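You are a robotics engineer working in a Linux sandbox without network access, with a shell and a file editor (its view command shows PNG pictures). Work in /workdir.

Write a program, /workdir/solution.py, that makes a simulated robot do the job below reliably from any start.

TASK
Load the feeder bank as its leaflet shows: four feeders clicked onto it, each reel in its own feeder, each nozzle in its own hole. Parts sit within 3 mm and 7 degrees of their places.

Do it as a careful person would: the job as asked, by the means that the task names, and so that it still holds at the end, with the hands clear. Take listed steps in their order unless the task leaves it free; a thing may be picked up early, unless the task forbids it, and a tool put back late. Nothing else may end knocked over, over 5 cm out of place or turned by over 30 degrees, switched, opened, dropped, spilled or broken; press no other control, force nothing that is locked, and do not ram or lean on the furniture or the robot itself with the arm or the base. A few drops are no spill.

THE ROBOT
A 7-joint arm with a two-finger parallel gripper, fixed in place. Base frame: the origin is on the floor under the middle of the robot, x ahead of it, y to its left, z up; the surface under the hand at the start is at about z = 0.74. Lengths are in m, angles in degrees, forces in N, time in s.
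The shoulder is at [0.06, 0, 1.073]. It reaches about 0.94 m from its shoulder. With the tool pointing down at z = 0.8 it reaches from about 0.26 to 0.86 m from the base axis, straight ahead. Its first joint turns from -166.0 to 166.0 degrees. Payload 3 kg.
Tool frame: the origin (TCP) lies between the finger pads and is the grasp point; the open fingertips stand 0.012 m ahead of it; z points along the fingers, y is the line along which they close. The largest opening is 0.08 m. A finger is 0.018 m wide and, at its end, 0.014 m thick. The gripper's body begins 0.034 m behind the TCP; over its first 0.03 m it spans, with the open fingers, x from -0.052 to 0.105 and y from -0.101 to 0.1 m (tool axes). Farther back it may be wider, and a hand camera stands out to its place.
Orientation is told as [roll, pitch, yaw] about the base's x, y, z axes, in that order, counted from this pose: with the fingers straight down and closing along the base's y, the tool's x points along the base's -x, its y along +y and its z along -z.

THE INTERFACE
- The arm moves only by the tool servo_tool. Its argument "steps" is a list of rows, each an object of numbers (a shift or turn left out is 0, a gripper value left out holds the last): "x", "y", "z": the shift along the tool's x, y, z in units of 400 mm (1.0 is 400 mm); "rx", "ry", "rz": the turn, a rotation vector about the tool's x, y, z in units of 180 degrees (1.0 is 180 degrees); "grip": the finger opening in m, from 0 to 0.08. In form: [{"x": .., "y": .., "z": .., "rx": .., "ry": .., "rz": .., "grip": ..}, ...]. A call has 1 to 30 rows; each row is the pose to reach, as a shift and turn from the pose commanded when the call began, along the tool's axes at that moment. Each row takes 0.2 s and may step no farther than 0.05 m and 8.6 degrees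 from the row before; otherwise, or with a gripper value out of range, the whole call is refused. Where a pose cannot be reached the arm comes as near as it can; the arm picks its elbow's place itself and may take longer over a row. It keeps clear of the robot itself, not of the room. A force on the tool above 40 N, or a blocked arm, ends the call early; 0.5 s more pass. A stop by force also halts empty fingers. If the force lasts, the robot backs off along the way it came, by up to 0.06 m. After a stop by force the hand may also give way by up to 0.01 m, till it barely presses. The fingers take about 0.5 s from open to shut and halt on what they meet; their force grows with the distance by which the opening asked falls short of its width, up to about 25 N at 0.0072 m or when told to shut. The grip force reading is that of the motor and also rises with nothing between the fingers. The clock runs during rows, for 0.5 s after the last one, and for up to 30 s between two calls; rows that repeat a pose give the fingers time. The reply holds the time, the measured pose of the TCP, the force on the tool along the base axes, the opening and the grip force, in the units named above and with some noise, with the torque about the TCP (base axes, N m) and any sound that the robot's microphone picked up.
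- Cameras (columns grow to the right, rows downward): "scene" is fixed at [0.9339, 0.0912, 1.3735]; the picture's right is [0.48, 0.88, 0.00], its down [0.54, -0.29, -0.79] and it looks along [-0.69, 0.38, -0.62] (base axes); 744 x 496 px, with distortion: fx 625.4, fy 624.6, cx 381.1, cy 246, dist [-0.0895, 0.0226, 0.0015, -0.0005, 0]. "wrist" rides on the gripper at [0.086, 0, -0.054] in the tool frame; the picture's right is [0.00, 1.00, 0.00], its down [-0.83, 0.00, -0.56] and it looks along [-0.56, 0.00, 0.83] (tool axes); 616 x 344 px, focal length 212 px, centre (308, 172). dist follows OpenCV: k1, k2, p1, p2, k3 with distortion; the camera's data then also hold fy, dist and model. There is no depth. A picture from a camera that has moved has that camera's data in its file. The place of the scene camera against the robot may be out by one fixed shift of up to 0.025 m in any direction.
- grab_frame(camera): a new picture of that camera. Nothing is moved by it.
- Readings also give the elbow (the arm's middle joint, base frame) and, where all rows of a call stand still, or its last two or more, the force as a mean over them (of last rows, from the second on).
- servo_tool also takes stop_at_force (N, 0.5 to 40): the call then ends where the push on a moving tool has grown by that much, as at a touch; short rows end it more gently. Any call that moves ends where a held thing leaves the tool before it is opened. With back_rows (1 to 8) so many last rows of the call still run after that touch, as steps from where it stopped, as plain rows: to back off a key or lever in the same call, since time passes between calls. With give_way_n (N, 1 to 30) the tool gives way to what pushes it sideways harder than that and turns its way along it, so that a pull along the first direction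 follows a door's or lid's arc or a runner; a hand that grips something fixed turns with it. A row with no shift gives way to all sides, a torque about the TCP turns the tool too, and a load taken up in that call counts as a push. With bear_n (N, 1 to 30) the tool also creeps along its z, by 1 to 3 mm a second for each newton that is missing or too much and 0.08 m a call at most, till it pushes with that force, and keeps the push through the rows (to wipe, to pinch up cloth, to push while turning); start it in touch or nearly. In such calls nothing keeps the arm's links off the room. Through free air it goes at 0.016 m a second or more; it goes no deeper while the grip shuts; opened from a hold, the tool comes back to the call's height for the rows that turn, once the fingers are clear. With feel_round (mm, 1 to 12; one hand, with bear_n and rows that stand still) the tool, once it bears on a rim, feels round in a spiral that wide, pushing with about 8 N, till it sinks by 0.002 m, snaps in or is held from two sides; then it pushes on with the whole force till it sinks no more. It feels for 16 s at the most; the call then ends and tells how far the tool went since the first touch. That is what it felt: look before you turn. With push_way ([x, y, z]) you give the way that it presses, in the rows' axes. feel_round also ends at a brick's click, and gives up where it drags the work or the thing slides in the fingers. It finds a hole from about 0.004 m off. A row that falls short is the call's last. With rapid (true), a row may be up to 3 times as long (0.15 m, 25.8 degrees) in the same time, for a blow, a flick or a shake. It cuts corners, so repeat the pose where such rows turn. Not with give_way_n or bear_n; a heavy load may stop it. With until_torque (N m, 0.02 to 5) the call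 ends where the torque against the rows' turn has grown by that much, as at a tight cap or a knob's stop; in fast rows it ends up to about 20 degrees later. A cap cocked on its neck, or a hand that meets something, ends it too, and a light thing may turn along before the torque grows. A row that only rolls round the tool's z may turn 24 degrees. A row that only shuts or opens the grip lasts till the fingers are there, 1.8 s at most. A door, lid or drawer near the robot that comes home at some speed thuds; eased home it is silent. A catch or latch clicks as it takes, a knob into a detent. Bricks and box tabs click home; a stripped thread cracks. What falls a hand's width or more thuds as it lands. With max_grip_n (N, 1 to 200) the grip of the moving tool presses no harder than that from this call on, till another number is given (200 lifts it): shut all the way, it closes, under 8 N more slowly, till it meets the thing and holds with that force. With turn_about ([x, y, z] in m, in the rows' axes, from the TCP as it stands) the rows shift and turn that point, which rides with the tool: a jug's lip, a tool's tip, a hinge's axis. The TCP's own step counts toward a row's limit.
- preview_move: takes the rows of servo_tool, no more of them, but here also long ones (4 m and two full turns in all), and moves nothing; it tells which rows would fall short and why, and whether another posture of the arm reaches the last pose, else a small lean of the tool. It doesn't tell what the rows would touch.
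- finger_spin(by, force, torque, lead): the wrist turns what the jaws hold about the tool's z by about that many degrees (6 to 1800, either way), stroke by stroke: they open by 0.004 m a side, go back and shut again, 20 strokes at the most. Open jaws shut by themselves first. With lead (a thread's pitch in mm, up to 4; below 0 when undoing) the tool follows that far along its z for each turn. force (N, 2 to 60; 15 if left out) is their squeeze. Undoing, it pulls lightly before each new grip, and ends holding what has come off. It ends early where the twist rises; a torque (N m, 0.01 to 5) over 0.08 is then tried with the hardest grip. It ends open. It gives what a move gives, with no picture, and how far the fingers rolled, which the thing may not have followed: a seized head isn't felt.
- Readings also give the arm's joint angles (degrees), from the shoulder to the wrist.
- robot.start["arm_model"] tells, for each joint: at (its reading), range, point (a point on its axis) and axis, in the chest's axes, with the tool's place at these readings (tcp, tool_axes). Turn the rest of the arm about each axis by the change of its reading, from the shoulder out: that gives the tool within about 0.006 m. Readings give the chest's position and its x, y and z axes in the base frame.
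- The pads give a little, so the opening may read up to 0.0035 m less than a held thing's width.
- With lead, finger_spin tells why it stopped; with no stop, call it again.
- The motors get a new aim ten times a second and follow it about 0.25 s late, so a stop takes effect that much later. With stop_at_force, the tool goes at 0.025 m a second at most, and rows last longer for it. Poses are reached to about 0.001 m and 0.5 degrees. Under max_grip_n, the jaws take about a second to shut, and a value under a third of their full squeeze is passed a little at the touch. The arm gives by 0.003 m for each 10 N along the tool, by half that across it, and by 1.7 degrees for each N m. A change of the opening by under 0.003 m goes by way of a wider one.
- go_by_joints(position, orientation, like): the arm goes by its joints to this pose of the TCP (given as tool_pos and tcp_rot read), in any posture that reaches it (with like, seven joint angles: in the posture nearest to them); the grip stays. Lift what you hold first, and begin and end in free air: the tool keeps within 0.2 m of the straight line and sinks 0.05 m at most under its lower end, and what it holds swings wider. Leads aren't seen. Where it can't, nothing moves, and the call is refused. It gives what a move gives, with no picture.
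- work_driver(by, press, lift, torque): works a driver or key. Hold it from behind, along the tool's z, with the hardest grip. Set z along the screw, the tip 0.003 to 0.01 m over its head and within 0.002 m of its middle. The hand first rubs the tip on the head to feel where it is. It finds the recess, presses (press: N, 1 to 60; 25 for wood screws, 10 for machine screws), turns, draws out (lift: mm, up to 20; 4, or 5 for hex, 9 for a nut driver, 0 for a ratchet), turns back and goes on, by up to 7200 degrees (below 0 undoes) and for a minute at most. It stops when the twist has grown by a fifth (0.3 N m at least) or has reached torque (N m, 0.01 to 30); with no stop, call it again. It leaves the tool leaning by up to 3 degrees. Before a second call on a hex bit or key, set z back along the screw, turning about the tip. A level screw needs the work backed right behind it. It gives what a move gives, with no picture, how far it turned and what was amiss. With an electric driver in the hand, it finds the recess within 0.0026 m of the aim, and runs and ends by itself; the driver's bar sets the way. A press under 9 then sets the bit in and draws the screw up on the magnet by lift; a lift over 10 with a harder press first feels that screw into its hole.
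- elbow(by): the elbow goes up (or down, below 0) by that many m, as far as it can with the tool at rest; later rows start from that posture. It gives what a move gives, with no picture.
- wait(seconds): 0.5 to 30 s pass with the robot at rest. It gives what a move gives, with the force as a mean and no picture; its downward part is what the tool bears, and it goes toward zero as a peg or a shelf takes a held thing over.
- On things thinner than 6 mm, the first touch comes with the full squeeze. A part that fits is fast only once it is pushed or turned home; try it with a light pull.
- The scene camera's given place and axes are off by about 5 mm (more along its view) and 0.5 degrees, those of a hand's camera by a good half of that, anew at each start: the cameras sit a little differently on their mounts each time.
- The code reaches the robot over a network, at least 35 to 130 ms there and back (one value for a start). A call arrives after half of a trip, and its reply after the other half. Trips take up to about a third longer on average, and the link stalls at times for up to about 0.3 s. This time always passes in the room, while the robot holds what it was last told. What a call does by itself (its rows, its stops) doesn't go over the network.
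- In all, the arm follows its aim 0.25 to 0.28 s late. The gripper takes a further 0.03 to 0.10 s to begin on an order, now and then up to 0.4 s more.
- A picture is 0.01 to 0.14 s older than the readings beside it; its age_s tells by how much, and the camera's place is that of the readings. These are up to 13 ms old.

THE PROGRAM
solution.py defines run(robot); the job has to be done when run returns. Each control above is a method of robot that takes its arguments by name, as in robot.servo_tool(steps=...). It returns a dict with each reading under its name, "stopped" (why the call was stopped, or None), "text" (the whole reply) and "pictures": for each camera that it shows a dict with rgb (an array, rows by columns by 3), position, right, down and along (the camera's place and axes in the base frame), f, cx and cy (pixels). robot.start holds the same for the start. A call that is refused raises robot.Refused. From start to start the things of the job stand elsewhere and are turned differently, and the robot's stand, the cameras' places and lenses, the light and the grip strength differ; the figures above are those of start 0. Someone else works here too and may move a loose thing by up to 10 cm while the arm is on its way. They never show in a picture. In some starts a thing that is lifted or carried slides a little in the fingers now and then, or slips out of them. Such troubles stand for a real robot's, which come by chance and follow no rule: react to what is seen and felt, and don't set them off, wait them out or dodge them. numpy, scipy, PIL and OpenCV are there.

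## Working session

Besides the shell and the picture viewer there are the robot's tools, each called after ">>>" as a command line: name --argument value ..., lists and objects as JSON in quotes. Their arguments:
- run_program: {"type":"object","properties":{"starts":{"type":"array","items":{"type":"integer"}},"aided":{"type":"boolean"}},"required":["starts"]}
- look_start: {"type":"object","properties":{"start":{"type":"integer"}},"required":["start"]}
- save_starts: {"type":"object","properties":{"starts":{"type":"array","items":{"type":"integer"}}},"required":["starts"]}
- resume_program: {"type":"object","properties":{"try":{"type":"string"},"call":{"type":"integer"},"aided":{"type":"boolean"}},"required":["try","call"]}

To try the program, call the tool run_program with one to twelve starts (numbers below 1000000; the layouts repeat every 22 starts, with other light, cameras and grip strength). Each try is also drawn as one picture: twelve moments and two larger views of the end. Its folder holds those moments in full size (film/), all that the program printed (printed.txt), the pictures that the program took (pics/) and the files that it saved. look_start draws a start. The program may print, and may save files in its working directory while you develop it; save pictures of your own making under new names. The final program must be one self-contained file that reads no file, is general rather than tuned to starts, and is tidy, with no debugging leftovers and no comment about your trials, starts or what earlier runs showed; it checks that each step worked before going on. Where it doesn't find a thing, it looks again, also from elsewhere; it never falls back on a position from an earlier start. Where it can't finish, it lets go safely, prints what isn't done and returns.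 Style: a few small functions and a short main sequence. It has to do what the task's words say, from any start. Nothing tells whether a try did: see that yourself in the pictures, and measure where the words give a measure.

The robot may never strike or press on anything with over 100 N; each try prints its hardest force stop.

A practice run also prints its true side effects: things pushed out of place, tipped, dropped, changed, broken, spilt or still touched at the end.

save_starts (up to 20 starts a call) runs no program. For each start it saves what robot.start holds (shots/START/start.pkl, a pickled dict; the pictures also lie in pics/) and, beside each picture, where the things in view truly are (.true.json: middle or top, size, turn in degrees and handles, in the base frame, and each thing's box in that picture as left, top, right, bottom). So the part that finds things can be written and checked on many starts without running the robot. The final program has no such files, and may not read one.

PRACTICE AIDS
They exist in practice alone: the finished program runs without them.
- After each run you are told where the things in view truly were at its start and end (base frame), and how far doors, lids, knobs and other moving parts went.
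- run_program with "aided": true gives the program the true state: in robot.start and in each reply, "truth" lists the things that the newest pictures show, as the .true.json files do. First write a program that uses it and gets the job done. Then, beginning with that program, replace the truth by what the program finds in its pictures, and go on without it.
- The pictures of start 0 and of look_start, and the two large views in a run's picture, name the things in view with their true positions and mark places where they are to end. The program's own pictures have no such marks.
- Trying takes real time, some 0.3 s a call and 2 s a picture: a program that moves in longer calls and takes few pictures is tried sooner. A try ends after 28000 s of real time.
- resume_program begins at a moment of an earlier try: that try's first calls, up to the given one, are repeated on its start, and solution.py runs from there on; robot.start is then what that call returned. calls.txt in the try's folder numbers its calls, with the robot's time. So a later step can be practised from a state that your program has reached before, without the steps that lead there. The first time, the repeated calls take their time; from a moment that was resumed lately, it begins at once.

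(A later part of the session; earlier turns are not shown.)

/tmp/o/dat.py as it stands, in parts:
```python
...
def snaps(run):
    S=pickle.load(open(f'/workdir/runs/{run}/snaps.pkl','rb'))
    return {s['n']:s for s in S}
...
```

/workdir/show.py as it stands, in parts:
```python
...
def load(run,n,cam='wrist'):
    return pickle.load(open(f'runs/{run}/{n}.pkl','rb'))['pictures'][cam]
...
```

```bash
cd /workdir && cat dev/plan.py dev/trace.py; grep 'TROUBLE\|odd\|PROP\|ASIDE\|PUSH\|SEARCH' runs/060_start147/log.txt | cut -c1-150
```

```text
@dataclasses.dataclass
class Grasp:
    """The tool's pose in a thing's frame, the width there, how unwelcome this hold is, and the hold it swings into."""

    pose: np.ndarray
    width: float
    cost: float
    then: object = None


Move = namedtuple("Move", "cost thing grasp goal")
BACK = 0.06
HOVER = 0.05
FLIPS = (90, -90)


def across(y, z, lean, flip):
    """The tool's pose where it grips across a thing's x axis, at y and z (mm)."""
    return shift(0, y * MM, z * MM) @ turn(x=lean) @ turn(z=flip) @ DOWN


def dip(lean):
    """How far (mm) a leaning fingertip reaches below the TCP."""
    return 13 * np.cos(np.radians(lean)) + 9 * np.sin(np.radians(abs(lean)))


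def pinch(roll, skew, depth, flip):
    """A hold on a sloping reel: one fingertip reaches under the rim, askew to the reel, and the other bears on its face."""
    width = (11 + depth * np.sin(np.radians(skew))) / np.cos(np.radians(skew)) * MM
    rim = turn(z=180) @ turn(x=roll) @ shift(-0.0055, 0, 0.05) @ turn(y=skew)
    return Grasp(rim @ shift(width / 2, 0, (12 - depth) * MM) @ turn(z=flip) @ DOWN, width, 4 + skew / 12 - depth / 2, HANGING)


def askew(grasps):
    """These holds, and each with the hand tipped to either side, for a thing that rights itself as the fingers shut."""
    return grasps + [Grasp(grasp.pose @ turn(x=angle), grasp.width + abs(angle) / 2 * MM, grasp.cost + 1 + abs(angle) / 7, grasp)
                     for grasp in grasps for angle in (-28, -14, 14, 28)]


def usable(name, grasps):
    return [grasp for grasp in grasps
            if gaps([grasp.pose @ part for part in HAND + fingers(grasp.width + 3 * MM)], SHAPES[name].boxes).min() > 0.3]


FALLEN, PROPPED = (Grasp(across(0, 14, -tilt, 90) @ shift(-0.002, 0, -0.008), 0.0155, 0) for tilt in (98, 35))
HANGING = Grasp(across(0, 57, 0, 90), 0.011, 0)
PINCHES = [pinch(*key) for key in itertools.product(range(0, 360, 15), (45, 55, 63, 70), (5, 8, 11), FLIPS)]
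GRASPS = {
    "feeder": usable("feeder", askew([
        Grasp(across(y, z, lean, flip), 0.018, abs(y + 5) / 30 + abs(lean) / 30 + abs(z - 41) / 15 + (flip < 0) / 3)
        for y, z, lean, flip in itertools.product((-45, -25, -5, 15), (45, 41), (-30, -15, 0, 15, 30, 45), FLIPS)] + [
        Grasp(turn(y=180) @ across(y, -4, lean, flip), 0.018, 2 + abs(y + 5) / 30 + abs(lean) / 30)
        for y, lean, flip in itertools.product((-30, -5, 20), range(-45, 46, 15), FLIPS)]) + [
        Grasp(shift(z=0.0225) @ turn(y=90 * side) @ across(y, dip(lean) + lift - 9, lean, flip), 0.045,
              abs(y + 36) / 30 + abs(lean - 25) / 60 + lift / 4)
        for side, y, lean, lift, flip
        in itertools.product(SIDES, (-67, -36, -15, 10, 35, 62), (-15, 5, 18, 30), (1.5, 6, 10), FLIPS)]),
    "reel": askew([Grasp(turn(x=lean) @ across(0, z, 0, flip), 0.011, abs(lean) / 30 + (z - 41) / 4)
                   for lean, z, flip in itertools.product(range(-60, 61, 15), (41, 54), FLIPS)]),
    "nozzle": [Grasp(turn(z=spin) @ across(-lean / 7, 21 + dip(lean), lean, flip), 0.008, lean / 25)
               for spin in range(0, 360, 15) for lean, flip in [(0, 90), *itertools.product((20, 40), FLIPS)]]
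    + [Grasp(turn(z=spin) @ across(0, 14, -98 + lean, flip) @ shift(z=-0.0095), 0.0155, 2 + abs(lean) / 20)
       for spin, lean, flip in itertools.product((0, -9, 9), (0, -20, 20), FLIPS)]
    + [Grasp(across(0, 16, -tilt, flip) @ shift(z=-0.009), 0.032, 4) for tilt in (94, 102) for flip in (0, 180)],
}
PRESSES = {kind: [Grasp(across(y, top + 5 + dip(lean), lean, flip), 0, abs(lean) / 20)
                  for lean in (0, -15, 15, -30, 30) for flip in FLIPS] for kind, y, top in (("feeder", -5, 42), ("reel", 0, 50))}
POKES = [(lean / 20, turn(z=bearing) @ turn(y=lean) @ turn(z=roll) @ DOWN)
         for lean, roll in [(0, 0), *itertools.product((20, 40), (0, 90, 180, 270))] for bearing in range(0, 360, 45)]


def play(hand, width, others):
    """The room (m) that each open finger can leave to the thing while it keeps about as much to the others."""
    room = 0
    for spare, share in ((0.25, 1), (3.2, 1.8), (7, 4), (13, 7)):
        if gaps([hand @ part for part in fingers(width + 2 * spare * MM)], others + [TABLE_TOP]).min() < 0:
            break
        room = share * MM
    return room


def effort(chain, pose, grasp, others):
    """How awkward it is to hold a thing at this pose; endless where the hand does not fit or cannot reach."""
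    hand, solid = pose @ grasp.pose, others + [TABLE_TOP]
    body = gaps([hand @ shift(z=-back) @ part for back in (0, BACK) for part in HAND], solid).min()
    room = body > 3 and play(hand, grasp.width, others)
    joints = chain.solve(hand) if room else None
    backed = chain.solve(shift(z=0.02) @ hand @ shift(z=-BACK), joints) if joints is not None else None
    if backed is None:
        return np.inf
    wrist = gaps([chain.forearm(joints)] + [hand @ part for part in HAND[-2:]], solid, 60).min()
    if wrist < 12:
        return np.inf
    return MM / room + 10 / min(body, 30) + 30 / min(wrist, 60) - 0.97 + max(chain.strain(joints), chain.strain(backed))


def plan(scene, thing, goals, limit=12, grasps=None):
    """The cheapest move of a thing to one of the goals, which are (cost, pose); None if none is under the limit."""
    chain, others, best = scene.arm.chain, scene.obstacles(thing), None
    goals = sorted(goals, key=lambda goal: goal[0])
    for grasp in sorted(grasps or GRASPS[thing.kind], key=lambda grasp: grasp.cost):
        if not goals or grasp.cost + goals[0][0] > limit:
            break
        eye = (thing.pose @ grasp.pose @ shift(z=-BACK) @ scene.mount)[:3, 3]
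        pick_cost = grasp.cost + effort(chain, thing.pose, grasp, others) + hidden(thing.middle()[None], eye, others)[0]
        for goal_cost, goal in goals:
            if pick_cost + goal_cost < limit:
                cost = pick_cost + goal_cost + effort(chain, goal, grasp.then or grasp, others)
                if cost < limit:
                    best, limit = Move(cost, thing, grasp, goal), cost - 0.15
    return best


def seats(scene, thing, place):
    """The poses in which a part fills its place; a reel is to keep its face and its turn where it can."""
    goal = scene.bank.pose @ place
    if thing.kind == "nozzle":
        return [(0, goal @ turn(z=spin)) for spin in range(0, 360, 15)]
    if thing.kind == "reel":
        facing = goal @ turn(z=180 * (thing.pose[:3, 0] @ goal[:3, 0] < 0))
        return [(flip / 60 + abs(roll) / 5, facing @ turn(z=flip) @ turn(x=roll))
                for flip in (0, 180) for roll in (0, -15, 15, -30, 30)]
    return [(0, goal)]


def stopovers(scene, thing, rest, onward):
    """Poses on free mat in which a part can wait, costed by how well it can be taken on to the onward goals."""
    chain, others = scene.arm.chain, scene.obstacles(thing)
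    grasps = [grasp for grasp in GRASPS[thing.kind] if not grasp.then
              and gaps([shift(z=TABLE) @ rest @ grasp.pose @ part for part in HAND], [TABLE_TOP]).min() > 10]
    costs = [(grasp.cost + effort(chain, goal, grasp, others), grasp) for grasp in grasps for _, goal in onward[:1]]
    best = [entry for entry in sorted(costs, key=lambda entry: entry[0]) if entry[0] < np.inf][:3]
    goals = []
    for (spot_cost, spot), yaw in itertools.product(scene.free_spots(thing), range(0, 360, 30)):
        pose = shift(*spot) @ turn(z=yaw) @ rest
        if gaps(thing.boxes(pose), others).min() > 20:
            goals.append((spot_cost + min((effort(chain, pose, grasp, others) + cost - best[0][0] for cost, grasp in best),
                                          default=0), pose))
    return goals


def ledges(scene):
    """Poses beside the reel stand in which a lying nozzle's stem overhangs the stand's edge."""
    return [(0, stand.pose @ turn(z=yaw) @ shift(x, half + 0.0105, -0.016) @ SHAPES["green nozzle"].rests[1])
            for stand in scene.named("reel stand") for yaw, half in ((0, 0.093), (90, 0.068), (180, 0.093), (270, 0.068))
            for x in (0, -0.05, 0.05)]


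def holds(thing):
    return GRASPS[thing.kind] + (PINCHES if thing.kind == "reel" else [])


def takeable(chain, thing, pose, others):
    return any(grasp.cost + effort(chain, pose, grasp, others) < 8 for grasp in holds(thing) if grasp.cost < 7)


def detour(scene, thing, place):
    """A move that leaves the part upright on free mat, or failing that lying there as it lies now."""
    rests = thing.shape.rests
    for rest in (rests[0], max(rests, key=lambda rest: rest[2, :3] @ thing.pose[2, :3])):
        if move := plan(scene, thing, stopovers(scene, thing, rest, seats(scene, thing, place)), grasps=holds(thing)):
            return move
    return None


def pokes(thing, way):
    """The poses of the shut fingers just behind a part that is to be pushed one way."""
    for (cost, hand), rise, aside in itertools.product(POKES, (-4, 5, 14), (0, -6, 6)):
        lowest = apply(hand, block((-9, 9), (-14, 14), (0,)))[:, 2].min()
        tip = thing.middle() + np.cross(way, [0, 0, aside * MM]) + [0, 0, rise * MM - lowest]
        track = [shift(*tip - way * back) @ hand @ shift(z=-0.013) for back in np.arange(0, 0.12, 0.004)]
        apart = gaps([pose @ part for pose in track for part in fingers(0)], thing.boxes(), 5).reshape(len(track), -1).min(1)
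        if apart[0] < -3 and apart[-1] > 3:
            yield Grasp(inv(thing.pose) @ track[np.argmax(apart > 3)], 0, cost + rise / 10 + abs(aside) / 6)


def shove(scene, thing):
    """The shortest push toward free mat that slides a part to where it can be taken."""
    chain, others = scene.arm.chain, scene.obstacles(thing)
    touch = min(gaps(thing.boxes(), others).min(), 0) - 2
    for length, angle in itertools.product((0.02, 0.04, 0.06, 0.08, 0.11, 0.15, 0.2), range(0, 360, 20)):
        way = turn(z=heading(thing.pose[:3, 1]) + angle)[:3, 0]
        track = [shift(*way * along) @ thing.pose for along in np.linspace(0, length, 8)]
        if (scene.bench.inset(thing.middle() + way * length) > min(0.06, scene.bench.inset(thing.middle()) + length / 2)
                and gaps([part for pose in track for part in thing.boxes(pose)], others).min() > touch
                and takeable(chain, thing, shift(*way * (length - 0.012)) @ thing.pose, others)):
            free = [poke for poke in pokes(thing, way)
                    if gaps([pose @ poke.pose @ part for pose in track for part in HAND + fingers(0)], others).min() > 1]
            if free and (move := plan(scene, thing, [(0, track[-1])], grasps=free)):
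                return move
    return None


# ---- development tracing (not part of the final program)
import pickle, time, traceback, functools
_log = open("log.txt", "w"); _st = {"t": 0, "n": 0, "truth": [], "snaps": []}
def _L(*a): print(f"{_st['n']:4d} {_st['t']:6.1f}", *a, file=_log, flush=True)
def _v(x, d=1): return "[" + " ".join(f"{v:.{d}f}" for v in np.ravel(x)) + "]"
def _p(P): return _v(P[:3, 3] * 1000) + f" yaw{heading(P[:3, 1]) - 90:.1f} up{_v(P[2, :3], 2)}"
def _true(thing):
    key = {"feeder": "tape feeder", "reel": "mini reel", "nozzle": "placer nozzle", "bank": "feeder bank"}.get(thing.kind, thing.name)
    c = apply(thing.pose, {"feeder": [0, 0, .019], "nozzle": [0, 0, .016], "bank": [0, 0, -.011]}.get(thing.kind, [0, 0, 0]))
    ts = [t for t in _st["truth"] if t["name"] == key]
    if not ts: return ""
    t = min(ts, key=lambda t: np.linalg.norm(t["centre"] - c))
    return f"TRUE{_v((t['centre'] - c) @ thing.pose[:3, :3] * 1000)} yaw{t['yaw']} tilt{t['tilt']}"
class _Spy:
    def __init__(s, r): s.r, s.start, s.Refused = r, r.start, r.Refused
    def __getattr__(s, name):
        def call(**k):
            if name == "go_by_joints" and "drop" in _st:
                _span = 1.0 if np.hypot(*(k["position"] - _st["arm"].pose[:3, 3])[:2]) < 0.04 else 2.0; _st["drop"] -= _span
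            if name == "go_by_joints" and _st.get("drop", 1) < 0:
                arm, share = _st["arm"], min(0.9, 1 + _st.pop("drop") / _span); joints = arm.joints + share * (np.array(k["like"]) - arm.joints); P = arm.chain.forward(joints)[0]
                s.r.go_by_joints(position=P[:3, 3].tolist(), orientation=Rotation.from_matrix((P @ DOWN)[:3, :3]).as_euler("xyz", degrees=True).tolist(), like=joints.tolist())
                way = (np.array(k["position"]) - P[:3, 3]) @ P[:3, :3]; way *= min(1, 0.08 / (1e-6 + np.linalg.norm(way))) / 0.4
                g = s.r.servo_tool(steps=[dict(zip("xyz", (way * j / 4).tolist()), grip=min(0.08, arm.opening + 0.012)) for j in range(1, 5)])
                _L("INJECTED DROP", arm.held.name, _v(np.array(g["tool_pos"]) * 1000, 0), re.findall("heard.*", g["text"]))
                s.r.wait(seconds=0.5); _st["n"] += 5
                s.r.servo_tool(steps=[{"grip": 0}]); return s.r.wait(seconds=0.5)
            _st["n"] += 1
            try: g = getattr(s.r, name)(**k)
            except s.Refused as e: _L("REFUSED", name, str(e)[:200]); raise
            _st["t"] = g.get("t", _st["t"])
            if name == "grab_frame":
                if "heard" in g.get("text", "") or not _st["snaps"]: _L("FRAME", list(g), re.findall("heard.*", g.get("text", "")))
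                _st["truth"] = g.get("truth", []); _st["pic"] = g["pictures"]["wrist"]; return g
            heard = re.findall("heard.*", g["text"]); F = np.linalg.norm(g["force"])
            off = np.abs(np.subtract(k["like"], g["joint angles"])).max() if "like" in k else 0
            if heard or g["stopped"] or F > 4.5 or "bear_n" in k or off > 12:
                _L("   .", name[:5], _v(np.array(g["tool_pos"]) * 1000), "F", _v(g["force"]), "w", g["gripper_width"], heard, re.sub("stopped in row (.*): the force on the tool changed by as much.*", r"touch\1", g["stopped"] or "")[:80], f"posture off {off:.0f}" if off > 12 else "")
            return g
        return call
def _wrap(owner, name, before=None, after=None):
    f = owner[name] if isinstance(owner, dict) else getattr(owner, name)
    def g(*a, **k):
        if before: before(*a, **k)
        try: r = f(*a, **k)
        except Trouble as e:
            if not hasattr(e, "told"): e.told = 1; _L("TROUBLE", name, e, [x.name for x in traceback.extract_tb(e.__traceback__) if x.name != "g"])
            raise
        if after: after(r, *a, **k)
        return r
    owner.__setitem__(name, g) if isinstance(owner, dict) else setattr(owner, name, g)
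def _move(tag):
    def f(scene, m):
        g = m.grasp.pose; H = m.thing.pose @ g; G = m.goal @ (m.grasp.then or m.grasp).pose
        _L(tag, m.thing.name, f"cost {m.cost:.1f} w{m.grasp.width * 1000:.0f} g{_v(g[:3, 3] * 1000, 0)} lean {np.degrees(np.arccos(min(1, -H[2, 2]))):.0f}/{np.degrees(np.arccos(min(1, -G[2, 2]))):.0f} to", _v(m.goal[:3, 3] * 1000, 0), f"cpu{time.process_time():.0f}")
    return f
_fit0 = fit
def fit(thing, views, *a, **k):
    P = thing.pose; r = _fit0(thing, views, *a, **k)
    if len(views) == 1:
        E = inv(P) @ thing.pose; _L("   fit", thing.name, "hand" if "frame" in k else "", f"{r:.2f}/{thing.in_view}", _v(E[:3, 3] * 1000), _v(rotvec(E)), _true(thing))
    return r
def _snapped(view, scene):
    _st["snaps"].append(dict(n=_st["n"], pic={k: v for k, v in _st["pic"].items() if k != "rgb"}, jpg=cv2.imencode(".png", _st["pic"]["rgb"])[1], hand=scene.arm.pose, opening=scene.arm.opening,
        things=[(t.name, t.pose) for t in scene.things], truth=_st["truth"], mat=scene.mat, mount=scene.mount))
def _surveyed(r, scene):
    _L("SURVEY", len(scene.views), "views; missing", scene.missing(), "clutter", len(scene.clutter), f"cpu{time.process_time():.0f}", *[f"{t.name[:3]}{t.kind[0]}:{t.support:.2f}" for t in scene.things])
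    odd = {str(t["centre"]): t for s in _st["snaps"][-6:] for t in s["truth"] if t["name"] in ("mini reel", "tape feeder", "placer nozzle") and t["tilt"] > 4}
    for t in odd.values(): _L("   odd", t["name"], t["centre"], t["yaw"], t["tilt"], t["foot_top_z"])
    pickle.dump(dict(things=[(t.name, t.pose) for t in scene.things], mat=scene.map.window("mat", 0, 0, 0).copy(), corner=scene.map.corner, clutter=scene.clutter, corners=scene.bench.corners,
        start={**scene.arm.robot.start, "pictures": {"wrist": {k: v for k, v in scene.arm.robot.start["pictures"]["wrist"].items() if k != "rgb"}}}), open(f"world{_st['n']:04d}.pkl", "wb"))
_wrap(globals(), "mount", _move("MOUNT")); _wrap(globals(), "set_aside", _move("ASIDE")); _wrap(globals(), "prop_up", _move("PROP")); _wrap(globals(), "push", _move("PUSH")); _wrap(globals(), "fill"); _wrap(globals(), "free_nozzles")
_wrap(globals(), "secure", lambda s: s.arm.clicks != 4 and len(seated(s)) >= 4 and _L("SECURE clicks", s.arm.clicks, "done", len(seated(s))))
_wrap(globals(), "let_go", lambda s: _L("LET GO", s.arm.held and s.arm.held.name))
def _searched(r, scene, suspect):
    for t in scene.things:
        if t.name in CUES and (t.name == suspect.name or t.pose[2, 2] < .97) and t not in seated(scene).values(): _L("SEARCHED", t.name, f"{t.support:.2f}", _p(t.pose), _true(t), f"cpu{time.process_time():.0f}")
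def _searching(scene, suspect):
    _L("SEARCH", suspect.name, _v(suspect.pose[:3, 3] * 1000, 0), "missing", scene.missing(), [f"{t.support:.2f}" for t in scene.named(suspect.name)], f"cpu{time.process_time():.0f}")
    pickle.dump(dict(things=[(t.name, t.pose, t.support) for t in scene.things], suspect=(suspect.name, suspect.pose)), open(f"search{_st['n']:04d}.pkl", "wb"))
_wrap(Scene, "search", _searching, _searched)
_wrap(Scene, "snap", None, _snapped); _wrap(Scene, "survey", None, _surveyed)
_wrap(Scene, "calibrate", None, lambda r, s: _L("mount", _v(s.mount[:3, 3] * 1000), _v(rotvec(s.mount), 2), "bank", _p(s.bank.pose), f"{s.bank.support:.2f}"))
_run = run
_picks = Counter(); _rng = np.random.default_rng(0)
def _picked(r, scene, thing, grasp):
    _picks[thing.kind] += 1; _st["arm"] = scene.arm
    if (thing.kind, _picks[thing.kind]) in _st["drops"]: _st["drop"] = _st["drops"][thing.kind, _picks[thing.kind]]
_wrap(globals(), "pick", None, _picked); _wrap(globals(), "release", lambda *a: _st.pop("drop", 0))
def _resumed(scene, arm):
    scene.things = [Thing(n, np.array(P)) for n, P in STATE["things"]]; scene.bank = scene.named("bank")[0]
    scene.mount, scene.mat, scene.calibrated = np.array(STATE["mount"]), np.array(STATE["mat"]), True
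    arm.clicks = sum(t.kind == "feeder" for t in seated(scene).values())
def run(robot):
    global _rng
    spy = _Spy(robot); _rng = np.random.default_rng(int(sum(robot.start["pictures"]["wrist"]["rgb"][::50, ::50].sum((0, 1)))) if robot.start.get("pictures") else 0)
    _st["drops"] = drops(_rng) if "drops" in globals() else {}
    if "STATE" in globals():
        spy.start = {**STATE["start"], **robot.start, "pictures": STATE["start"]["pictures"]}; _wrap(Scene, "__init__", None, lambda r, s, a: _resumed(s, a))
    try: (experiment if "experiment" in globals() else _run)(spy)
    finally: _L("END", f"cpu{time.process_time():.0f}"); pickle.dump(_st["snaps"], open("snaps.pkl", "wb"))
  49   70.0 TROUBLE pick the feeder is not between the fingers ['pick', 'slide', 'note']
  70   95.3 SEARCH feeder [68 744 783] missing [] ['0.53', '0.48', '0.46', '0.44'] cpu25
  85  118.0 SEARCHED feeder 0.57 [68.9 744.1 752.6] yaw-51.1 up[0.00 -0.00 1.00]  cpu42
  85  118.0 SEARCHED feeder 0.60 [5.5 823.5 752.5] yaw-51.4 up[-0.00 0.00 1.00]  cpu42
  85  118.0 SEARCHED feeder 0.55 [47.7 770.8 752.7] yaw-51.3 up[0.00 -0.00 1.00]  cpu42
  85  118.0 SEARCHED feeder 0.58 [25.6 797.6 751.9] yaw-51.2 up[-0.02 -0.02 1.00]  cpu42
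 458  504.9 TROUBLE mount the orange nozzle is not between the fingers ['mount', 'bring', 'travel', 'creep', 'jump', 'note']
 479  529.2 SEARCH orange nozzle [419 504 812] missing [] ['0.72'] cpu54
 487  543.8 SEARCHED orange nozzle 0.76 [418.5 506.3 750.4] yaw-201.7 up[-0.00 1.00 -0.07]  cpu56
 487  543.8 PROP orange nozzle cost 1.3 w16 g[0 8 11] lean 4/0 to [211 425 757] cpu57
 547  606.8 TROUBLE prop_up the orange nozzle is not where it should be ['prop_up', 'put_down', 'confirm']
 566  630.6 SEARCH orange nozzle [402 339 740] missing [] ['0.65'] cpu64
 581  655.0 SEARCHED orange nozzle 0.75 [402.1 352.4 742.1] yaw-180.9 up[-0.00 0.91 0.42]  cpu66
 595  672.3 TROUBLE pick the fingers have not closed on the orange nozzle ['pick']
 615  697.5 SEARCH orange nozzle [402 353 742] missing [] ['0.71'] cpu72
 630  720.8 SEARCHED orange nozzle 0.78 [401.3 335.4 742.9] yaw-180.8 up[-0.01 0.93 0.37]  cpu76
 648  742.5 TROUBLE pick the fingers have not closed on the orange nozzle ['pick']
 669  767.8 SEARCH orange nozzle [402 335 743] missing ['orange nozzle'] [] cpu85
 722  848.4 TROUBLE fill no orange nozzle can be taken to its place ['fill']
 743  886.0 SEARCH orange nozzle [402 335 743] missing ['orange nozzle'] [] cpu119
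 796  969.6 TROUBLE fill no orange nozzle can be taken to its place ['fill']
 817 1003.5 SEARCH orange nozzle [402 335 743] missing ['orange nozzle'] [] cpu150
 870 1079.6 TROUBLE fill no orange nozzle can be taken to its place ['fill']
 891 1115.7 SEARCH orange nozzle [402 335 743] missing ['orange nozzle'] [] cpu182
 944 1200.6 TROUBLE fill no orange nozzle can be taken to its place ['fill']
```

```bash
cd /workdir && awk '$1>=440 && $1<=725' runs/060_start147/log.txt | cut -c1-200; cat dev/shapes.py
```

```text
 447  494.1    fit orange nozzle  0.54/30 [-0.2 -0.3 -0.0] [0.0 0.0 -0.1] 
 458  504.9 TROUBLE mount the orange nozzle is not between the fingers ['mount', 'bring', 'travel', 'creep', 'jump', 'note']
 458  504.9 LET GO None
 459  505.9    . servo [418.4 505.1 850.4] F [1.3 -0.4 -0.6] w 0.0 [] stopped in row 3: the held thing left the tool; the commanded pose is now the me 
 468  516.7    . go_by [-101.0 510.3 1070.0] F [-0.1 -0.2 -0.3] w 0.0799 []  posture off 17
 479  529.2 SEARCH orange nozzle [419 504 812] missing [] ['0.72'] cpu54
 487  543.8 SEARCHED orange nozzle 0.76 [418.5 506.3 750.4] yaw-201.7 up[-0.00 1.00 -0.07]  cpu56
 487  543.8 SURVEY 8 views; missing [] clutter 233 cpu56 banb:0.78 leal:0.83 fees:0.61 rees:0.65 feef:0.53 feef:0.49 feef:0.48 feef:0.47 whir:0.59 blur:0.65 yelr:0.77 redr:0.56 gren:0.58 oran:0.76
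 487  543.8 PROP orange nozzle cost 1.3 w16 g[0 8 11] lean 4/0 to [211 425 757] cpu57
 492  551.2    fit orange nozzle  0.39/32 [0.4 0.0 -0.0] [-0.0 -0.6 0.0] 
 539  600.6    . servo [401.7 345.5 761.8] F [-0.3 0.1 0.6] w 0.0149 [] touch13 
 547  606.8    fit orange nozzle  0.01/24 [-0.0 -0.0 0.0] [0.0 0.0 0.0] 
 547  606.8 TROUBLE prop_up the orange nozzle is not where it should be ['prop_up', 'put_down', 'confirm']
 547  606.8 LET GO None
 555  617.9    . go_by [-102.8 508.8 1070.4] F [-0.2 0.0 -0.3] w 0.08 []  posture off 18
 566  630.6 SEARCH orange nozzle [402 339 740] missing [] ['0.65'] cpu64
 579  654.0    . go_by [459.7 270.6 960.5] F [-0.1 -1.1 0.5] w 0.08 []  posture off 13
 581  655.0 SEARCHED orange nozzle 0.75 [402.1 352.4 742.1] yaw-180.9 up[-0.00 0.91 0.42]  cpu66
 581  655.0 SURVEY 9 views; missing [] clutter 233 cpu66 banb:0.80 leal:0.89 fees:0.60 rees:0.66 feef:0.55 feef:0.50 feef:0.50 feef:0.45 whir:0.58 blur:0.67 yelr:0.71 redr:0.56 gren:0.57 oran:0.75
 581  655.0 MOUNT orange nozzle cost 6.8 w8 g[0 6 37] lean 25/40 to [101 564 752] cpu67
 586  664.2    fit orange nozzle  0.51/32 [0.0 -0.1 0.2] [-0.0 0.0 0.0] 
 595  672.3 TROUBLE pick the fingers have not closed on the orange nozzle ['pick']
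 595  672.3 LET GO None
 604  685.0    . go_by [-102.5 509.5 1069.7] F [-1.1 0.7 0.2] w 0.0798 []  posture off 17
 615  697.5 SEARCH orange nozzle [402 353 742] missing [] ['0.71'] cpu72
 630  720.8 SEARCHED orange nozzle 0.78 [401.3 335.4 742.9] yaw-180.8 up[-0.01 0.93 0.37]  cpu76
 630  720.8 SURVEY 9 views; missing [] clutter 233 cpu76 banb:0.81 leal:0.88 fees:0.60 rees:0.63 feef:0.55 feef:0.51 feef:0.51 feef:0.47 whir:0.55 blur:0.72 yelr:0.73 redr:0.57 gren:0.59 oran:0.78
 630  720.8 MOUNT orange nozzle cost 7.4 w8 g[-1 6 37] lean 31/40 to [100 564 751] cpu77
 639  734.4    fit orange nozzle  0.59/31 [-0.2 0.1 -0.3] [-0.0 0.0 0.0] 
 648  742.5 TROUBLE pick the fingers have not closed on the orange nozzle ['pick']
 648  742.5 LET GO None
 658  755.3    . go_by [-103.0 509.6 1069.9] F [0.4 0.4 0.2] w 0.08 []  posture off 17
 669  767.8 SEARCH orange nozzle [402 335 743] missing ['orange nozzle'] [] cpu85
 682  793.3    . go_by [458.8 266.1 960.1] F [-0.1 -0.5 0.0] w 0.08 []  posture off 13
 695  811.5    . go_by [-101.5 509.8 1070.0] F [0.4 -0.9 0.2] w 0.08 []  posture off 18
 722  848.4 SURVEY 21 views; missing ['orange nozzle'] clutter 233 cpu109 banb:0.84 leal:0.90 fees:0.60 rees:0.65 feef:0.54 feef:0.51 feef:0.51 feef:0.47 whir:0.58 blur:0.70 yelr:0.73 redr:0.53 gren:0
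 722  848.4 TROUBLE fill no orange nozzle can be taken to its place ['fill']
 722  848.4 LET GO None


# marks: convex parts, each with the channel that shows its outline; boxes: its bulk; rests: how it can lie on a level
Shape = namedtuple("Shape", "marks boxes rests")


def block(x, y, z):
    return np.array(list(itertools.product(x, y, z)), float) * MM


def disc(radius, z, x=0, y=0):
    rim = radius * np.exp(1j * np.radians(np.arange(0, 360, 10)))
    return np.array([(x + p.real, y + p.imag, height) for height in z for p in rim]) * MM


def slab(width, depth, height):
    size = (-width / 2, width / 2), (-depth / 2, depth / 2), (-height, 0)
    return Shape([("grey", block(*size)), ("dark", block(*size))], [box(*size)], [shift(z=height * MM)])


def reel(colour):
    return Shape([(colour, apply(turn(y=90), disc(50, flange))) for flange in ((-5.5, -4.5), (4.5, 5.5))],
                 [box((-5.5, 5.5), (-10, 10), (-10, 10))]
                 + [turn(x=angle) @ box((-5.5, 5.5), (-47, 47), (-20, 20)) for angle in range(0, 180, 45)],
                 [shift(z=0.051), shift(z=0.0055) @ turn(y=90)])


def nozzle(colour):
    return Shape([(colour, disc(7.8, (10, 18))), ("light", disc(4, (31,))), ("dark", np.r_[disc(1, (0,)), disc(3, (10,))])],
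                 [box((-7, 7), (-7, 7), (10, 18)), box((-4, 4), (-4, 4), (6, 32)), box((-2, 2), (-2, 2), (0, 6))],
                 [np.eye(4), shift(z=0.008) @ turn(x=98) @ shift(z=-0.014)])


LANES = (-54, -18, 18, 54)
SIDES = (-1, 1)
LEAN = turn(x=-28.4)
LATCH = ("green", block((-6, 6), (-76.3,), (19, 37.5)))
SHAPES = {
    "bank": Shape([("grey", block((-78, 78), (-95, 95), (0,)))]
                  + [("dark", disc(radius, (0,), x, -79)) for x in (-24, 24) for radius in (7.8, 2.8)]
                  + [("dark", disc(radius, (0,), x, y)) for x in LANES for radius, y in ((2.6, -42), (1.8, 58))],
                  [box((-78, 78), (-95, 95), (-22, 0))], [shift(z=0.022)]),
    "leaflet": Shape([("white", apply(LEAN, block((-210, 210), (0,), (0, 297)))),
                      ("dark", apply(LEAN, block((86, 171), (0,), (13, 116))))],
                     [LEAN @ box((-210, 210), (0, 4), (0, 297)), LEAN @ box((-210, 210), (0, 90), (0, 220))], [np.eye(4)]),
    "feeder stand": slab(140, 170, 13),
    "reel stand": slab(136, 186, 23),
    "feeder": Shape([("light", block((-4.5, 4.5), (-71.2, -41), (46,)))]
                    + [("dark", block((side * 8.4,), (-75, -32.7), (12.5, 45.5))) for side in SIDES]
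                    + [("grey", block((side * 9,), (-74.5, 76), (0, 44.5))) for side in SIDES]
                    + [("light", block((side * 7.3, side * 9.2), (-33, 76), (43.5,))) for side in SIDES],
                    [box((-9, 9), (-75, 76), (0, 44)), box((-8.5, 8.5), (-76, -33), (12, 46))]
                    + [box((-2.5, 2.5), (y - 2.5, y + 2.5), (-8, 0)) for y in (-55, 45)],
                    [shift(z=0.076) @ turn(x=-90) @ shift(z=-0.022)]
                    + [shift(z=0.009) @ turn(y=side * 90) @ shift(z=-0.022) for side in SIDES]),
    **{colour + " reel": reel(colour) for colour in ("blue", "red", "yellow", "white")},
    **{colour + " nozzle": nozzle(colour) for colour in ("green", "orange")},
}

# A feeder as it shows between the fingers: by marks that do not depend on what lies behind it, the small ones counted twice
LABEL, *SIDE_MARKS = SHAPES["feeder"].marks
ROLLERS = [("dark", apply(turn(y=90), disc(2.5, (-6, 6), -27.5, y))) for y in (-17.3, 61.6)]
SHAPES["held feeder"] = Shape(2 * [LABEL, *ROLLERS] + [mark for mark in SIDE_MARKS if mark[0] != "grey"],
                              [SHAPES["feeder"].boxes[1], box((-9, 9), (-75, 76), (0, 22))], [])

# For a fallen part. blobs: channel, size, place on the part (mm), how many to try; angles: ranges of yaw, pitch and roll
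Cues = namedtuple("Cues", "blobs faces angles")
CUES = {
    "feeder": Cues([("green", 0.008, (0, -76, 28), 4), ("dark", 0.014, (0, -54, 29), 10)],
                   [("dark", block((-8.4, 8.4), (-75.5, -32.7), (12.5, 45.5))), LABEL, LATCH]
                   + [("edge", corners) for channel, corners in SIDE_MARKS if channel == "grey"],
                   [(0, 360), (-45, 45), (0, 360)]),
    **{name: Cues([(name.split()[0], 0.03, (0, 0, 0), 4)], shape.marks, [(0, 360), (0, 0), (0, 90)])
       for name, shape in SHAPES.items() if name.endswith("reel")},
    **{name: Cues([(name.split()[0], 0.008, (0, 0, 14), 2)], shape.marks, [(0, 360), (60, 110), (0, 0)])
       for name, shape in SHAPES.items() if name.endswith("nozzle")},
}
PLACES = ([("feeder", shift(x * MM, 0.013)) for x in (-18, 18, -54, 54)]
          + [(colour + " reel", shift(x * MM, 0.0345, 0.062))
             for colour, x in (("white", -18), ("blue", -54), ("yellow", 54), ("red", 18))]
          + [(colour + " nozzle", shift(x * MM, -0.079, -0.010)) for colour, x in (("green", -24), ("orange", 24))])


def on_its_side(shape, pose):
    return shape is SHAPES["feeder"] and abs(pose[2, 0]) > 0.7


def on_end(shape, pose):
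    return shape is SHAPES["feeder"] and pose[2, 1] < -0.9


def marks(shape, pose):
    """The shape's marks in a pose. A feeder's metal shows bright where it faces up, and dark where it mirrors the mat."""
    found = shape.marks
    if on_its_side(shape, pose):
        side = (9 * np.sign(pose[2, 0]),)
        found = found[1:5] + [("light", block(side, (-32, 76), (0, 44.5))), ("light", block(side, (-74.5, -32), (0, 12)))]
    elif on_end(shape, pose):
        found = found[:3] + [LATCH, ("dark", block((-9, 9), (-75, 76), (0, 44.5))), ("light", block((-9, 9), (-75,), (0, 12)))]
    return [(channel, apply(pose, corners)) for channel, corners in found]


class Thing:
    def __init__(self, name, pose):
        self.name, self.kind, self.shape, self.pose = name, name.split()[-1], SHAPES[name], pose
        self.support = self.in_view = 0

    def boxes(self, pose=None):
        return [(self.pose if pose is None else pose) @ part for part in self.shape.boxes]

    def middle(self):
        return self.boxes()[0][:3, 3]
```

```bash
cd /workdir && ls runs/060_start147 runs/060_start147/film; grep -n '' runs/060_start147/calls.txt | sed -n '515,600p' | cut -c1-220
```

```text
runs/060_start147:
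calls.txt
film
film.png
log.txt
pics
printed.txt
search0070.pkl
search0479.pkl
search0566.pkl
search0615.pkl
search0669.pkl
search0743.pkl
search0817.pkl
search0891.pkl
snaps.pkl
solution.py
world0036.pkl
world0085.pkl
world0487.pkl
world0581.pkl
world0630.pkl
world0722.pkl
world0796.pkl
world0870.pkl
world0944.pkl

runs/060_start147/film:
00_0s.png
01_35s.png
02_95s.png
03_153s.png
04_211s.png
05_291s.png
06_446s.png
07_611s.png
08_754s.png
09_881s.png
10_1093s.png
11_1221s.png
515:515 575.5 s go_by_joints
516:516 576.9 s go_by_joints
517:517 577.6 s go_by_joints
518:518 578.5 s go_by_joints
519:519 579.2 s go_by_joints
520:520 580.2 s servo_tool
521:521 581.1 s go_by_joints
522:522 582.0 s go_by_joints
523:523 583.1 s go_by_joints
524:524 584.9 s go_by_joints
525:525 586.7 s go_by_joints
526:526 588.5 s go_by_joints
527:527 589.4 s go_by_joints
528:528 589.5 s grab_frame
529:529 590.3 s go_by_joints
530:530 591.1 s go_by_joints
531:531 591.9 s go_by_joints
532:532 592.7 s go_by_joints
533:533 593.5 s go_by_joints
534:534 594.3 s go_by_joints
535:535 595.1 s go_by_joints
536:536 595.9 s go_by_joints
537:537 596.7 s go_by_joints
538:538 597.5 s go_by_joints
539:539 600.6 s servo_tool
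540:540 601.4 s servo_tool
541:541 602.3 s servo_tool
542:542 603.5 s servo_tool
543:543 604.3 s go_by_joints
544:544 605.1 s go_by_joints
545:545 605.9 s go_by_joints
546:546 606.8 s go_by_joints
547:547 606.9 s grab_frame
548:548 609.7 s servo_tool
549:549 611.5 s go_by_joints
550:550 612.8 s servo_tool
551:551 614.6 s go_by_joints
552:552 614.7 s grab_frame
553:553 616.2 s go_by_joints
554:554 616.3 s grab_frame
555:555 617.9 s go_by_joints
556:556 618.0 s grab_frame
557:557 620.5 s go_by_joints
558:558 622.1 s go_by_joints
559:559 623.7 s go_by_joints
560:560 625.4 s go_by_joints
561:561 627.0 s go_by_joints
562:562 627.1 s grab_frame
563:563 629.1 s go_by_joints
564:564 629.2 s grab_frame
565:565 630.6 s go_by_joints
566:566 630.7 s grab_frame
567:567 639.3 s go_by_joints
568:568 641.0 s go_by_joints
569:569 641.1 s grab_frame
570:570 642.0 s go_by_joints
571:571 643.8 s go_by_joints
572:572 645.6 s go_by_joints
573:573 647.4 s go_by_joints
574:574 648.3 s go_by_joints
575:575 648.4 s grab_frame
576:576 649.3 s go_by_joints
577:577 650.9 s go_by_joints
578:578 652.5 s go_by_joints
579:579 654.0 s go_by_joints
580:580 655.0 s go_by_joints
581:581 655.0 s grab_frame
582:582 659.3 s servo_tool
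583:583 661.7 s go_by_joints
584:584 663.3 s go_by_joints
585:585 664.2 s go_by_joints
586:586 664.2 s grab_frame
587:587 665.1 s go_by_joints
588:588 666.0 s go_by_joints
589:589 666.8 s go_by_joints
590:590 667.5 s go_by_joints
591:591 668.3 s go_by_joints
592:592 669.1 s go_by_joints
593:593 669.9 s go_by_joints
594:594 671.1 s servo_tool
595:595 672.3 s servo_tool
596:596 675.1 s servo_tool
597:597 676.0 s go_by_joints
598:598 678.4 s go_by_joints
599:599 679.8 s servo_tool
600:600 680.9 s go_by_joints
```

```bash
cd /workdir && cat dat.py; cat > v147.py <<'E'
import pickle, cv2, numpy as np
S=pickle.load(open('runs/060_start147/snaps.pkl','rb'))
ims=[]
for s in S:
    if s['n'] in (528,547,569,575,581,586,639,682):
        im=cv2.imdecode(s['jpg'],1)[...,::-1].copy(); cv2.putText(im,str(s['n']),(5,20),0,.7,(0,0,255),2); ims.append(im)
while len(ims)%2: ims.append(0*ims[0])
cv2.imwrite('v.png',np.vstack([np.hstack(ims[i:i+2]) for i in range(0,len(ims),2)]))
E
python3 v147.py
```

```text
import pickle,glob,time,sys,numpy as np
for f in 'geo boxes kin arm shapes see scene plan job'.split(): exec(compile(open(f'/workdir/dev/{f}.py').read(),f,'exec'))
np.set_printoptions(precision=2,suppress=True,linewidth=200)
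def runs(pat='008_*'): return sorted(glob.glob('/workdir/runs/'+pat),key=lambda r:int(r.split('start')[-1]))
def data(r): return pickle.load(open(r+'/data.pkl','rb'))
def TP(t,top=False): return shift(t['centre'][0],t['centre'][1],t['foot_top_z'][1] if top else t['centre'][2])@turn(z=t['yaw'])
def named(d,n): return [t for t in d['truth'] if t['name']==n]
def tool_of(r):
    T=shift(*r['tool_pos']); T[:3,:3]=Rotation.from_euler('xyz',r['tcp_rot'],degrees=True).as_matrix(); return T@DOWN
def mount0(start):
    p=start['pictures']['wrist']; C=shift(*p['position']); C[:3,:3]=np.transpose([p[a] for a in('right','down','along')]); return inv(tool_of(start))@C
def views(d):
    mat=mat_colour(d['views'][1][1]['rgb']); V={}
    for n,p,r in d['views']:
        V[n]=View(p,tool_of(r),r['gripper_width'],mount0(d['start']),mat); V[n].rgb=p['rgb']
    return V
def draw(view,things,s=2,others=(),reach=1.5):
    im=cv2.resize((255*(view.rgb[...,::-1]/255.)**.8).astype('u1'),None,fx=s,fy=s,interpolation=cv2.INTER_CUBIC)
    im[cv2.resize(np.isnan(view.images['light']).astype('u1'),None,fx=s,fy=s,interpolation=0)>0]//=2
    for t in things:
        r=edges(t,view,[b for o in list(things)+list(others) if o is not t for b in o.boxes()],reach*MM)
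        for p,row in zip(view.project(r[:,:3]),r):
            ok=abs(row[6])<max(row[8],MM) and row[7]>.4
            cv2.circle(im,tuple((((p+.5)*s-.5)*16).astype(int).tolist()),14,(255,0,255) if ok else (0,255,255),-1,cv2.LINE_AA,4)
    return im
def show(ims,out,cols=2):
    ims=list(ims)
    while len(ims)%cols: ims.append(ims[0]*0)
    cv2.imwrite(out,np.vstack([np.hstack(ims[k:k+cols]) for k in range(0,len(ims),cols)]))
def calib(d,V):
    S=[v for n,v in V.items() if n[:2] in('s0','s1') or n[0]=='c']
    t=Thing('bank',TP(named(d,'feeder bank')[0],1))
    fit(t,S,[],FLAT,10,(5,5,8,.5,.5,.5)); fit(t,S,[],FLAT,3,(5,5,8,.5,.5,.5))
    M=inv(S[0].hand)@S[0].pose
    for v in V.values(): v.pose=v.hand@M
    return t
def truths(d):
    out=[]
    R=named(d,'mini reel'); R=sorted(R,key=lambda t:(inv(TP(R[0]))@TP(t))[0,3])
    for t,n in zip(R,('white','yellow','blue','red')): out.append((n+' reel',TP(t)))
    for t in named(d,'placer nozzle'): out.append(('nozzle',TP(t)@shift(z=-.016)))
    for t in named(d,'tape feeder'): out.append(('feeder',TP(t)@shift(y=.001,z=-.019) if t['tilt']<20 else TP(t)))
    for n in('feeder stand','reel stand'): out+=[(n,TP(t,1)) for t in named(d,n)]
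    for t in d['truth']:
        if 'leaflet' in t['name']: out.append(('leaflet',shift(*t['centre'][:2],.74)@turn(z=t['yaw'])@shift(y=-.0965)))
    return out
def err(T,t):
    c=[P for n,P in T if n in t.name and (n!='feeder' or t.name=='feeder')]
    if not c: return np.zeros(4)+999
    P=min(c,key=lambda P:np.linalg.norm((P-t.pose)[:3,3])); E=inv(P)@t.pose
    return np.r_[E[:3,3]*1000,(heading(E[:3,1])-90+90)%180-90]
def world(d,V):
    S=[v for n,v in V.items() if n[:2] in('s0','s1') or n[0]=='c']; bank=calib(d,V); T=truths(d); things=[bank]
    for n,P in T:
        if n=='nozzle':
            c=[Thing(k+' nozzle',P) for k in('green','orange')]; things.append(max(c,key=lambda t:fit(t,S,[])))
        elif n=='feeder' and P[2,2]>.9 and abs(P[2,3]-.753)>.0004 and P[2,3]<.7526:
            c=[Thing(n,shift(*P[:2,3],.74)@turn(z=heading(P[:3,0])+y+e)@SHAPES[n].rests[k]@shift(z=-.019)) for y in(0,180) for k,e in((1,-7),(2,7),(1,7),(2,-7))]
            things.append(max(c,key=lambda t:fit(t,S,[],(20,20,2,5,5,15))))
        else: things.append(Thing(n,P))
    return things
def rest_of(things,t): return [b for x in things if x is not t for b in x.boxes()]
def snaps(run):
    S=pickle.load(open(f'/workdir/runs/{run}/snaps.pkl','rb'))
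    return {s['n']:s for s in S}
def sview(s,mount=None):
    rgb=cv2.imdecode(s['jpg'],1); v=View(dict(s['pic'],rgb=rgb),s['hand'],s['opening'],s['mount'] if mount is None else mount,s['mat']); v.rgb=rgb
    return v
def sthings(s): return [Thing(*t) for t in s['things']]
def wload(run,n): 
    w=pickle.load(open(f'/workdir/runs/{run}/world{n:04d}.pkl','rb')); w['things']=[Thing(*t) for t in w['things']]; return w
```

View /workdir/v.png

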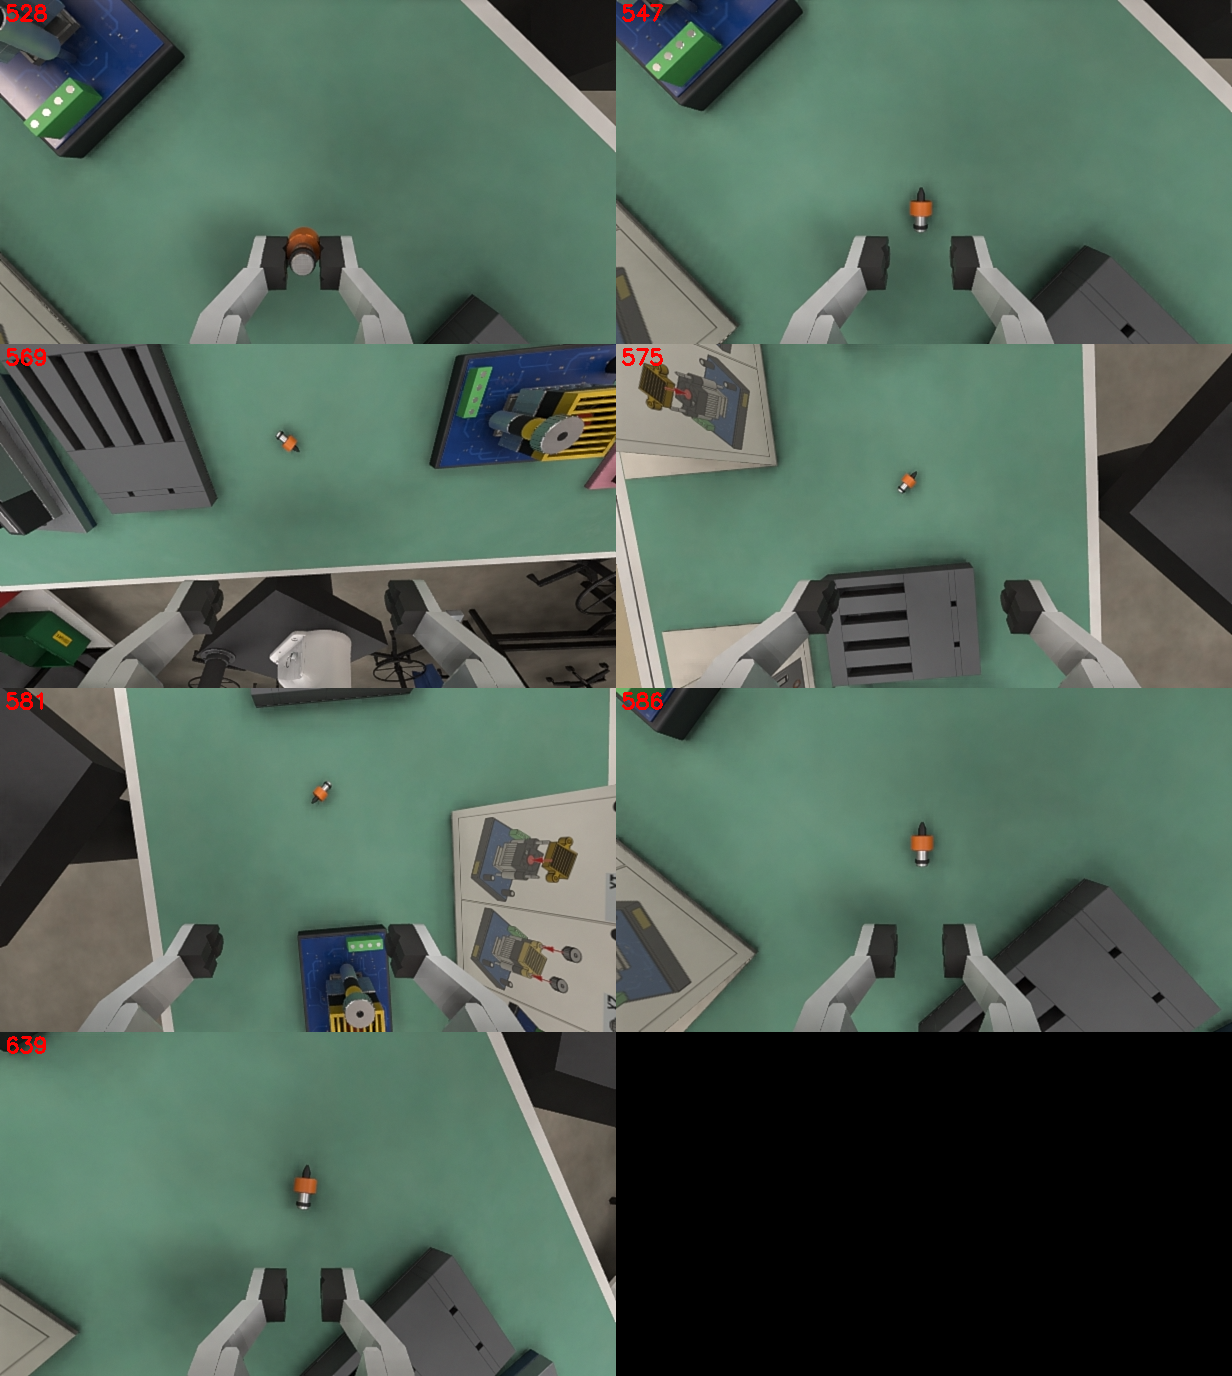

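```bash
cd /workdir && ls -d runs/*start125*; for d in runs/*start125*; do echo == $d; head -30 $d/printed.txt | cut -c1-200; grep REFUSED $d/log.txt | head -2; done; python3 - <<'E'
import pickle
s=pickle.load(open('shots/125/start.pkl','rb'))
print({k:v for k,v in s.items() if k not in('pictures','text')})
E
```

```text
runs/056_start125
runs/058_start125
runs/059_start125
runs/060_start125
== runs/056_start125
Looking again: it found no way there; nothing moved.
Looking again: it found no way there; nothing moved.
Looking again: it found no way there; nothing moved.
Looking again: it found no way there; nothing moved.
Not in place: feeder, feeder, feeder, feeder, white reel, blue reel, yellow reel, red reel, green nozzle, orange nozzle.
   2    0.9 REFUSED go_by_joints it found no way there; nothing moved
   4    3.8 REFUSED go_by_joints it found no way there; nothing moved
== runs/058_start125
[ 54.2 -45.7  52.3 139.6  35.8  75.6  86.1] [-0.121  0.362  1.092]
share 0.5 refused
share 0.25 refused
share 0.1 refused
share 0.02 refused
share 0 ok [ 54.2 -45.7  52.3 139.7  35.8  75.6  86.1]
half refused
 slid [ 31.1 -58.5  65.6 129.9  51.   86.3  75.5] [-0.138  0.409  1.087] None
half refused
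 slid [ 21.1 -64.3  69.5 123.1  57.5  91.7  72.8] [-0.149  0.444  1.084] None
half refused
 slid [ 16.  -64.9  72.4 118.5  59.7  92.3  72.9] [-0.157  0.47   1.079] None
half refused
 slid [ 12.6 -64.   74.8 114.6  60.1  91.8  74. ] [-0.164  0.49   1.077] None
half refused
 slid [  9.7 -63.3  76.8 111.4  60.4  91.6  74.7] [-0.169  0.505  1.076] None
half refused
 slid [  7.8 -63.   78.1 109.3  60.6  91.4  75.3] [-0.172  0.516  1.074] None
end refused
   1    0.0 REFUSED go_by_joints it found no way there; nothing moved
   2    0.0 REFUSED go_by_joints it found no way there; nothing moved
== runs/059_start125
[ 54.2 -45.7  52.3 139.6  35.8  75.6  86.1] [-0.121  0.362  1.092]
half refused
 glided [ 12.3 -73.4  57.2 116.9  68.9 112.3  10.6] [-0.159  0.437  1.166] [-0.2359, 0.0076, 1.2046] None
half refused
 glided [ -8.5 -87.   39.2 112.2  83.3 138.4  -8.5] [-0.132  0.424  1.246] [-0.2412, 0.098, 1.1516] None
half refused
 glided [ -8.5 -87.   39.2 112.1  83.3 138.4  -8.4] [-0.133  0.424  1.247] [-0.2419, 0.0991, 1.1557] None
end refused
elbow [ -8.5 -87.   39.2 112.1  83.3 138.4  -8.4] [-0.2419, 0.0991, 1.1557]
end refused
back 0.5 refused
back 0.7 refused
back 0.8 refused
back 0.9 refused
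back 0.95 refused
back 1 ok [ 54.4 -45.5  52.2 139.7  35.7  75.5  86.1]
end refused
Traceback (most recent call last):
  File "solution.py", line 1440, in run
    try: (experiment if "experiment" in globals() else _run)(spy)
         ~~~~~~~~~~~~~~~~~~~~~~~~~~~~~~~~~~~~~~~~~~~~~~~~~~~^^^^^
  File "solution.py", line 1462, in experiment
    go("end", goal, end); arm.travel(turn(z=60) @ shift(.6, 0, 1.25) @ turn(y=80) @ turn(z=180) @ DOWN, [UNSEEN]); robot.grab_frame(camera="wrist")
                          ~~~~~~~~~~^^^^^^^^^^^^^^^^^^^^^^^^^^^^^^^^^^^^^^^^^^^^^^^^^^^^^^^^^^^^^^^^^^^^^^^^^^^^^
  File "solution.py", line 247, in travel
    (top, start), (over, end) = self.raised(self.pose, height, self.joints), self.raised(goal, height, posture)
== runs/060_start125
Looking again: the bank is not to be seen.
Looking again: the bank is not to be seen.
Looking again: the bank is not to be seen.
Looking again: the bank is not to be seen.
Not in place: feeder, feeder, feeder, feeder, white reel, blue reel, yellow reel, red reel, green nozzle, orange nozzle.
   2    0.9 REFUSED go_by_joints it found no way there; nothing moved
   3    0.9 REFUSED go_by_joints it found no way there; nothing moved
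{'stopped': None, 't': 0.0, 'tool_pos': [-0.121, 0.362, 1.0919], 'tcp_rot': [0.0, 0.0, 0.0], 'force': [0.0, -0.2, -0.6], 'wrist_torque': [0.05, -0.01, 0.0], 'gripper_width': 0.08, 'gripper_force': 0.0, 'joint angles': [54.2, -45.7, 52.3, 139.6, 35.8, 75.6, 86.1], 'elbow': [-0.1052, -0.1193, 1.3288], 'chest position': [-0.0001, -0.0001, 1.0729], 'chest axes': [[1.0, 0.0, 0.0], [0.0, 1.0, 0.0], [0.0, 0.0, 1.0]], 'arm_model': {'at': [54.2, -45.73, 52.35, 139.65, 35.83, 75.58, 86.14], 'range': [[-164.0, 164.0], [-99.0, 99.0], [-164.0, 164.0], [6.0, 174.0], [-164.0, 164.0], [-33.0, 179.0], [-209.0, 119.0]], 'point': [[0.06, 0.0, 0.0], [0.06, 0.0, 0.0], [-0.0724, -0.1835, 0.2206], [-0.1048, -0.1168, 0.2567], [-0.1269, 0.2742, 0.2259], [-0.1269, 0.2742, 0.2259], [-0.121, 0.362, 0.1189]], 'axis': [[0.0, 0.0, 1.0], [-0.8111, 0.585, 0.0], [-0.4189, -0.5808, 0.6981], [-0.8187, -0.0909, -0.5669], [0.065, 0.9664, -0.2488], [-0.9977, 0.0671, 0.0], [0.0, 0.0002, -1.0]], 'slides': [False, False, False, False, False, False, False], 'tcp': [-0.121, 0.362, 0.0189], 'tool_axes': [[-1.0, -0.0003, 0.0], [-0.0003, 1.0, 0.0002], [0.0, 0.0002, -1.0]]}}
```

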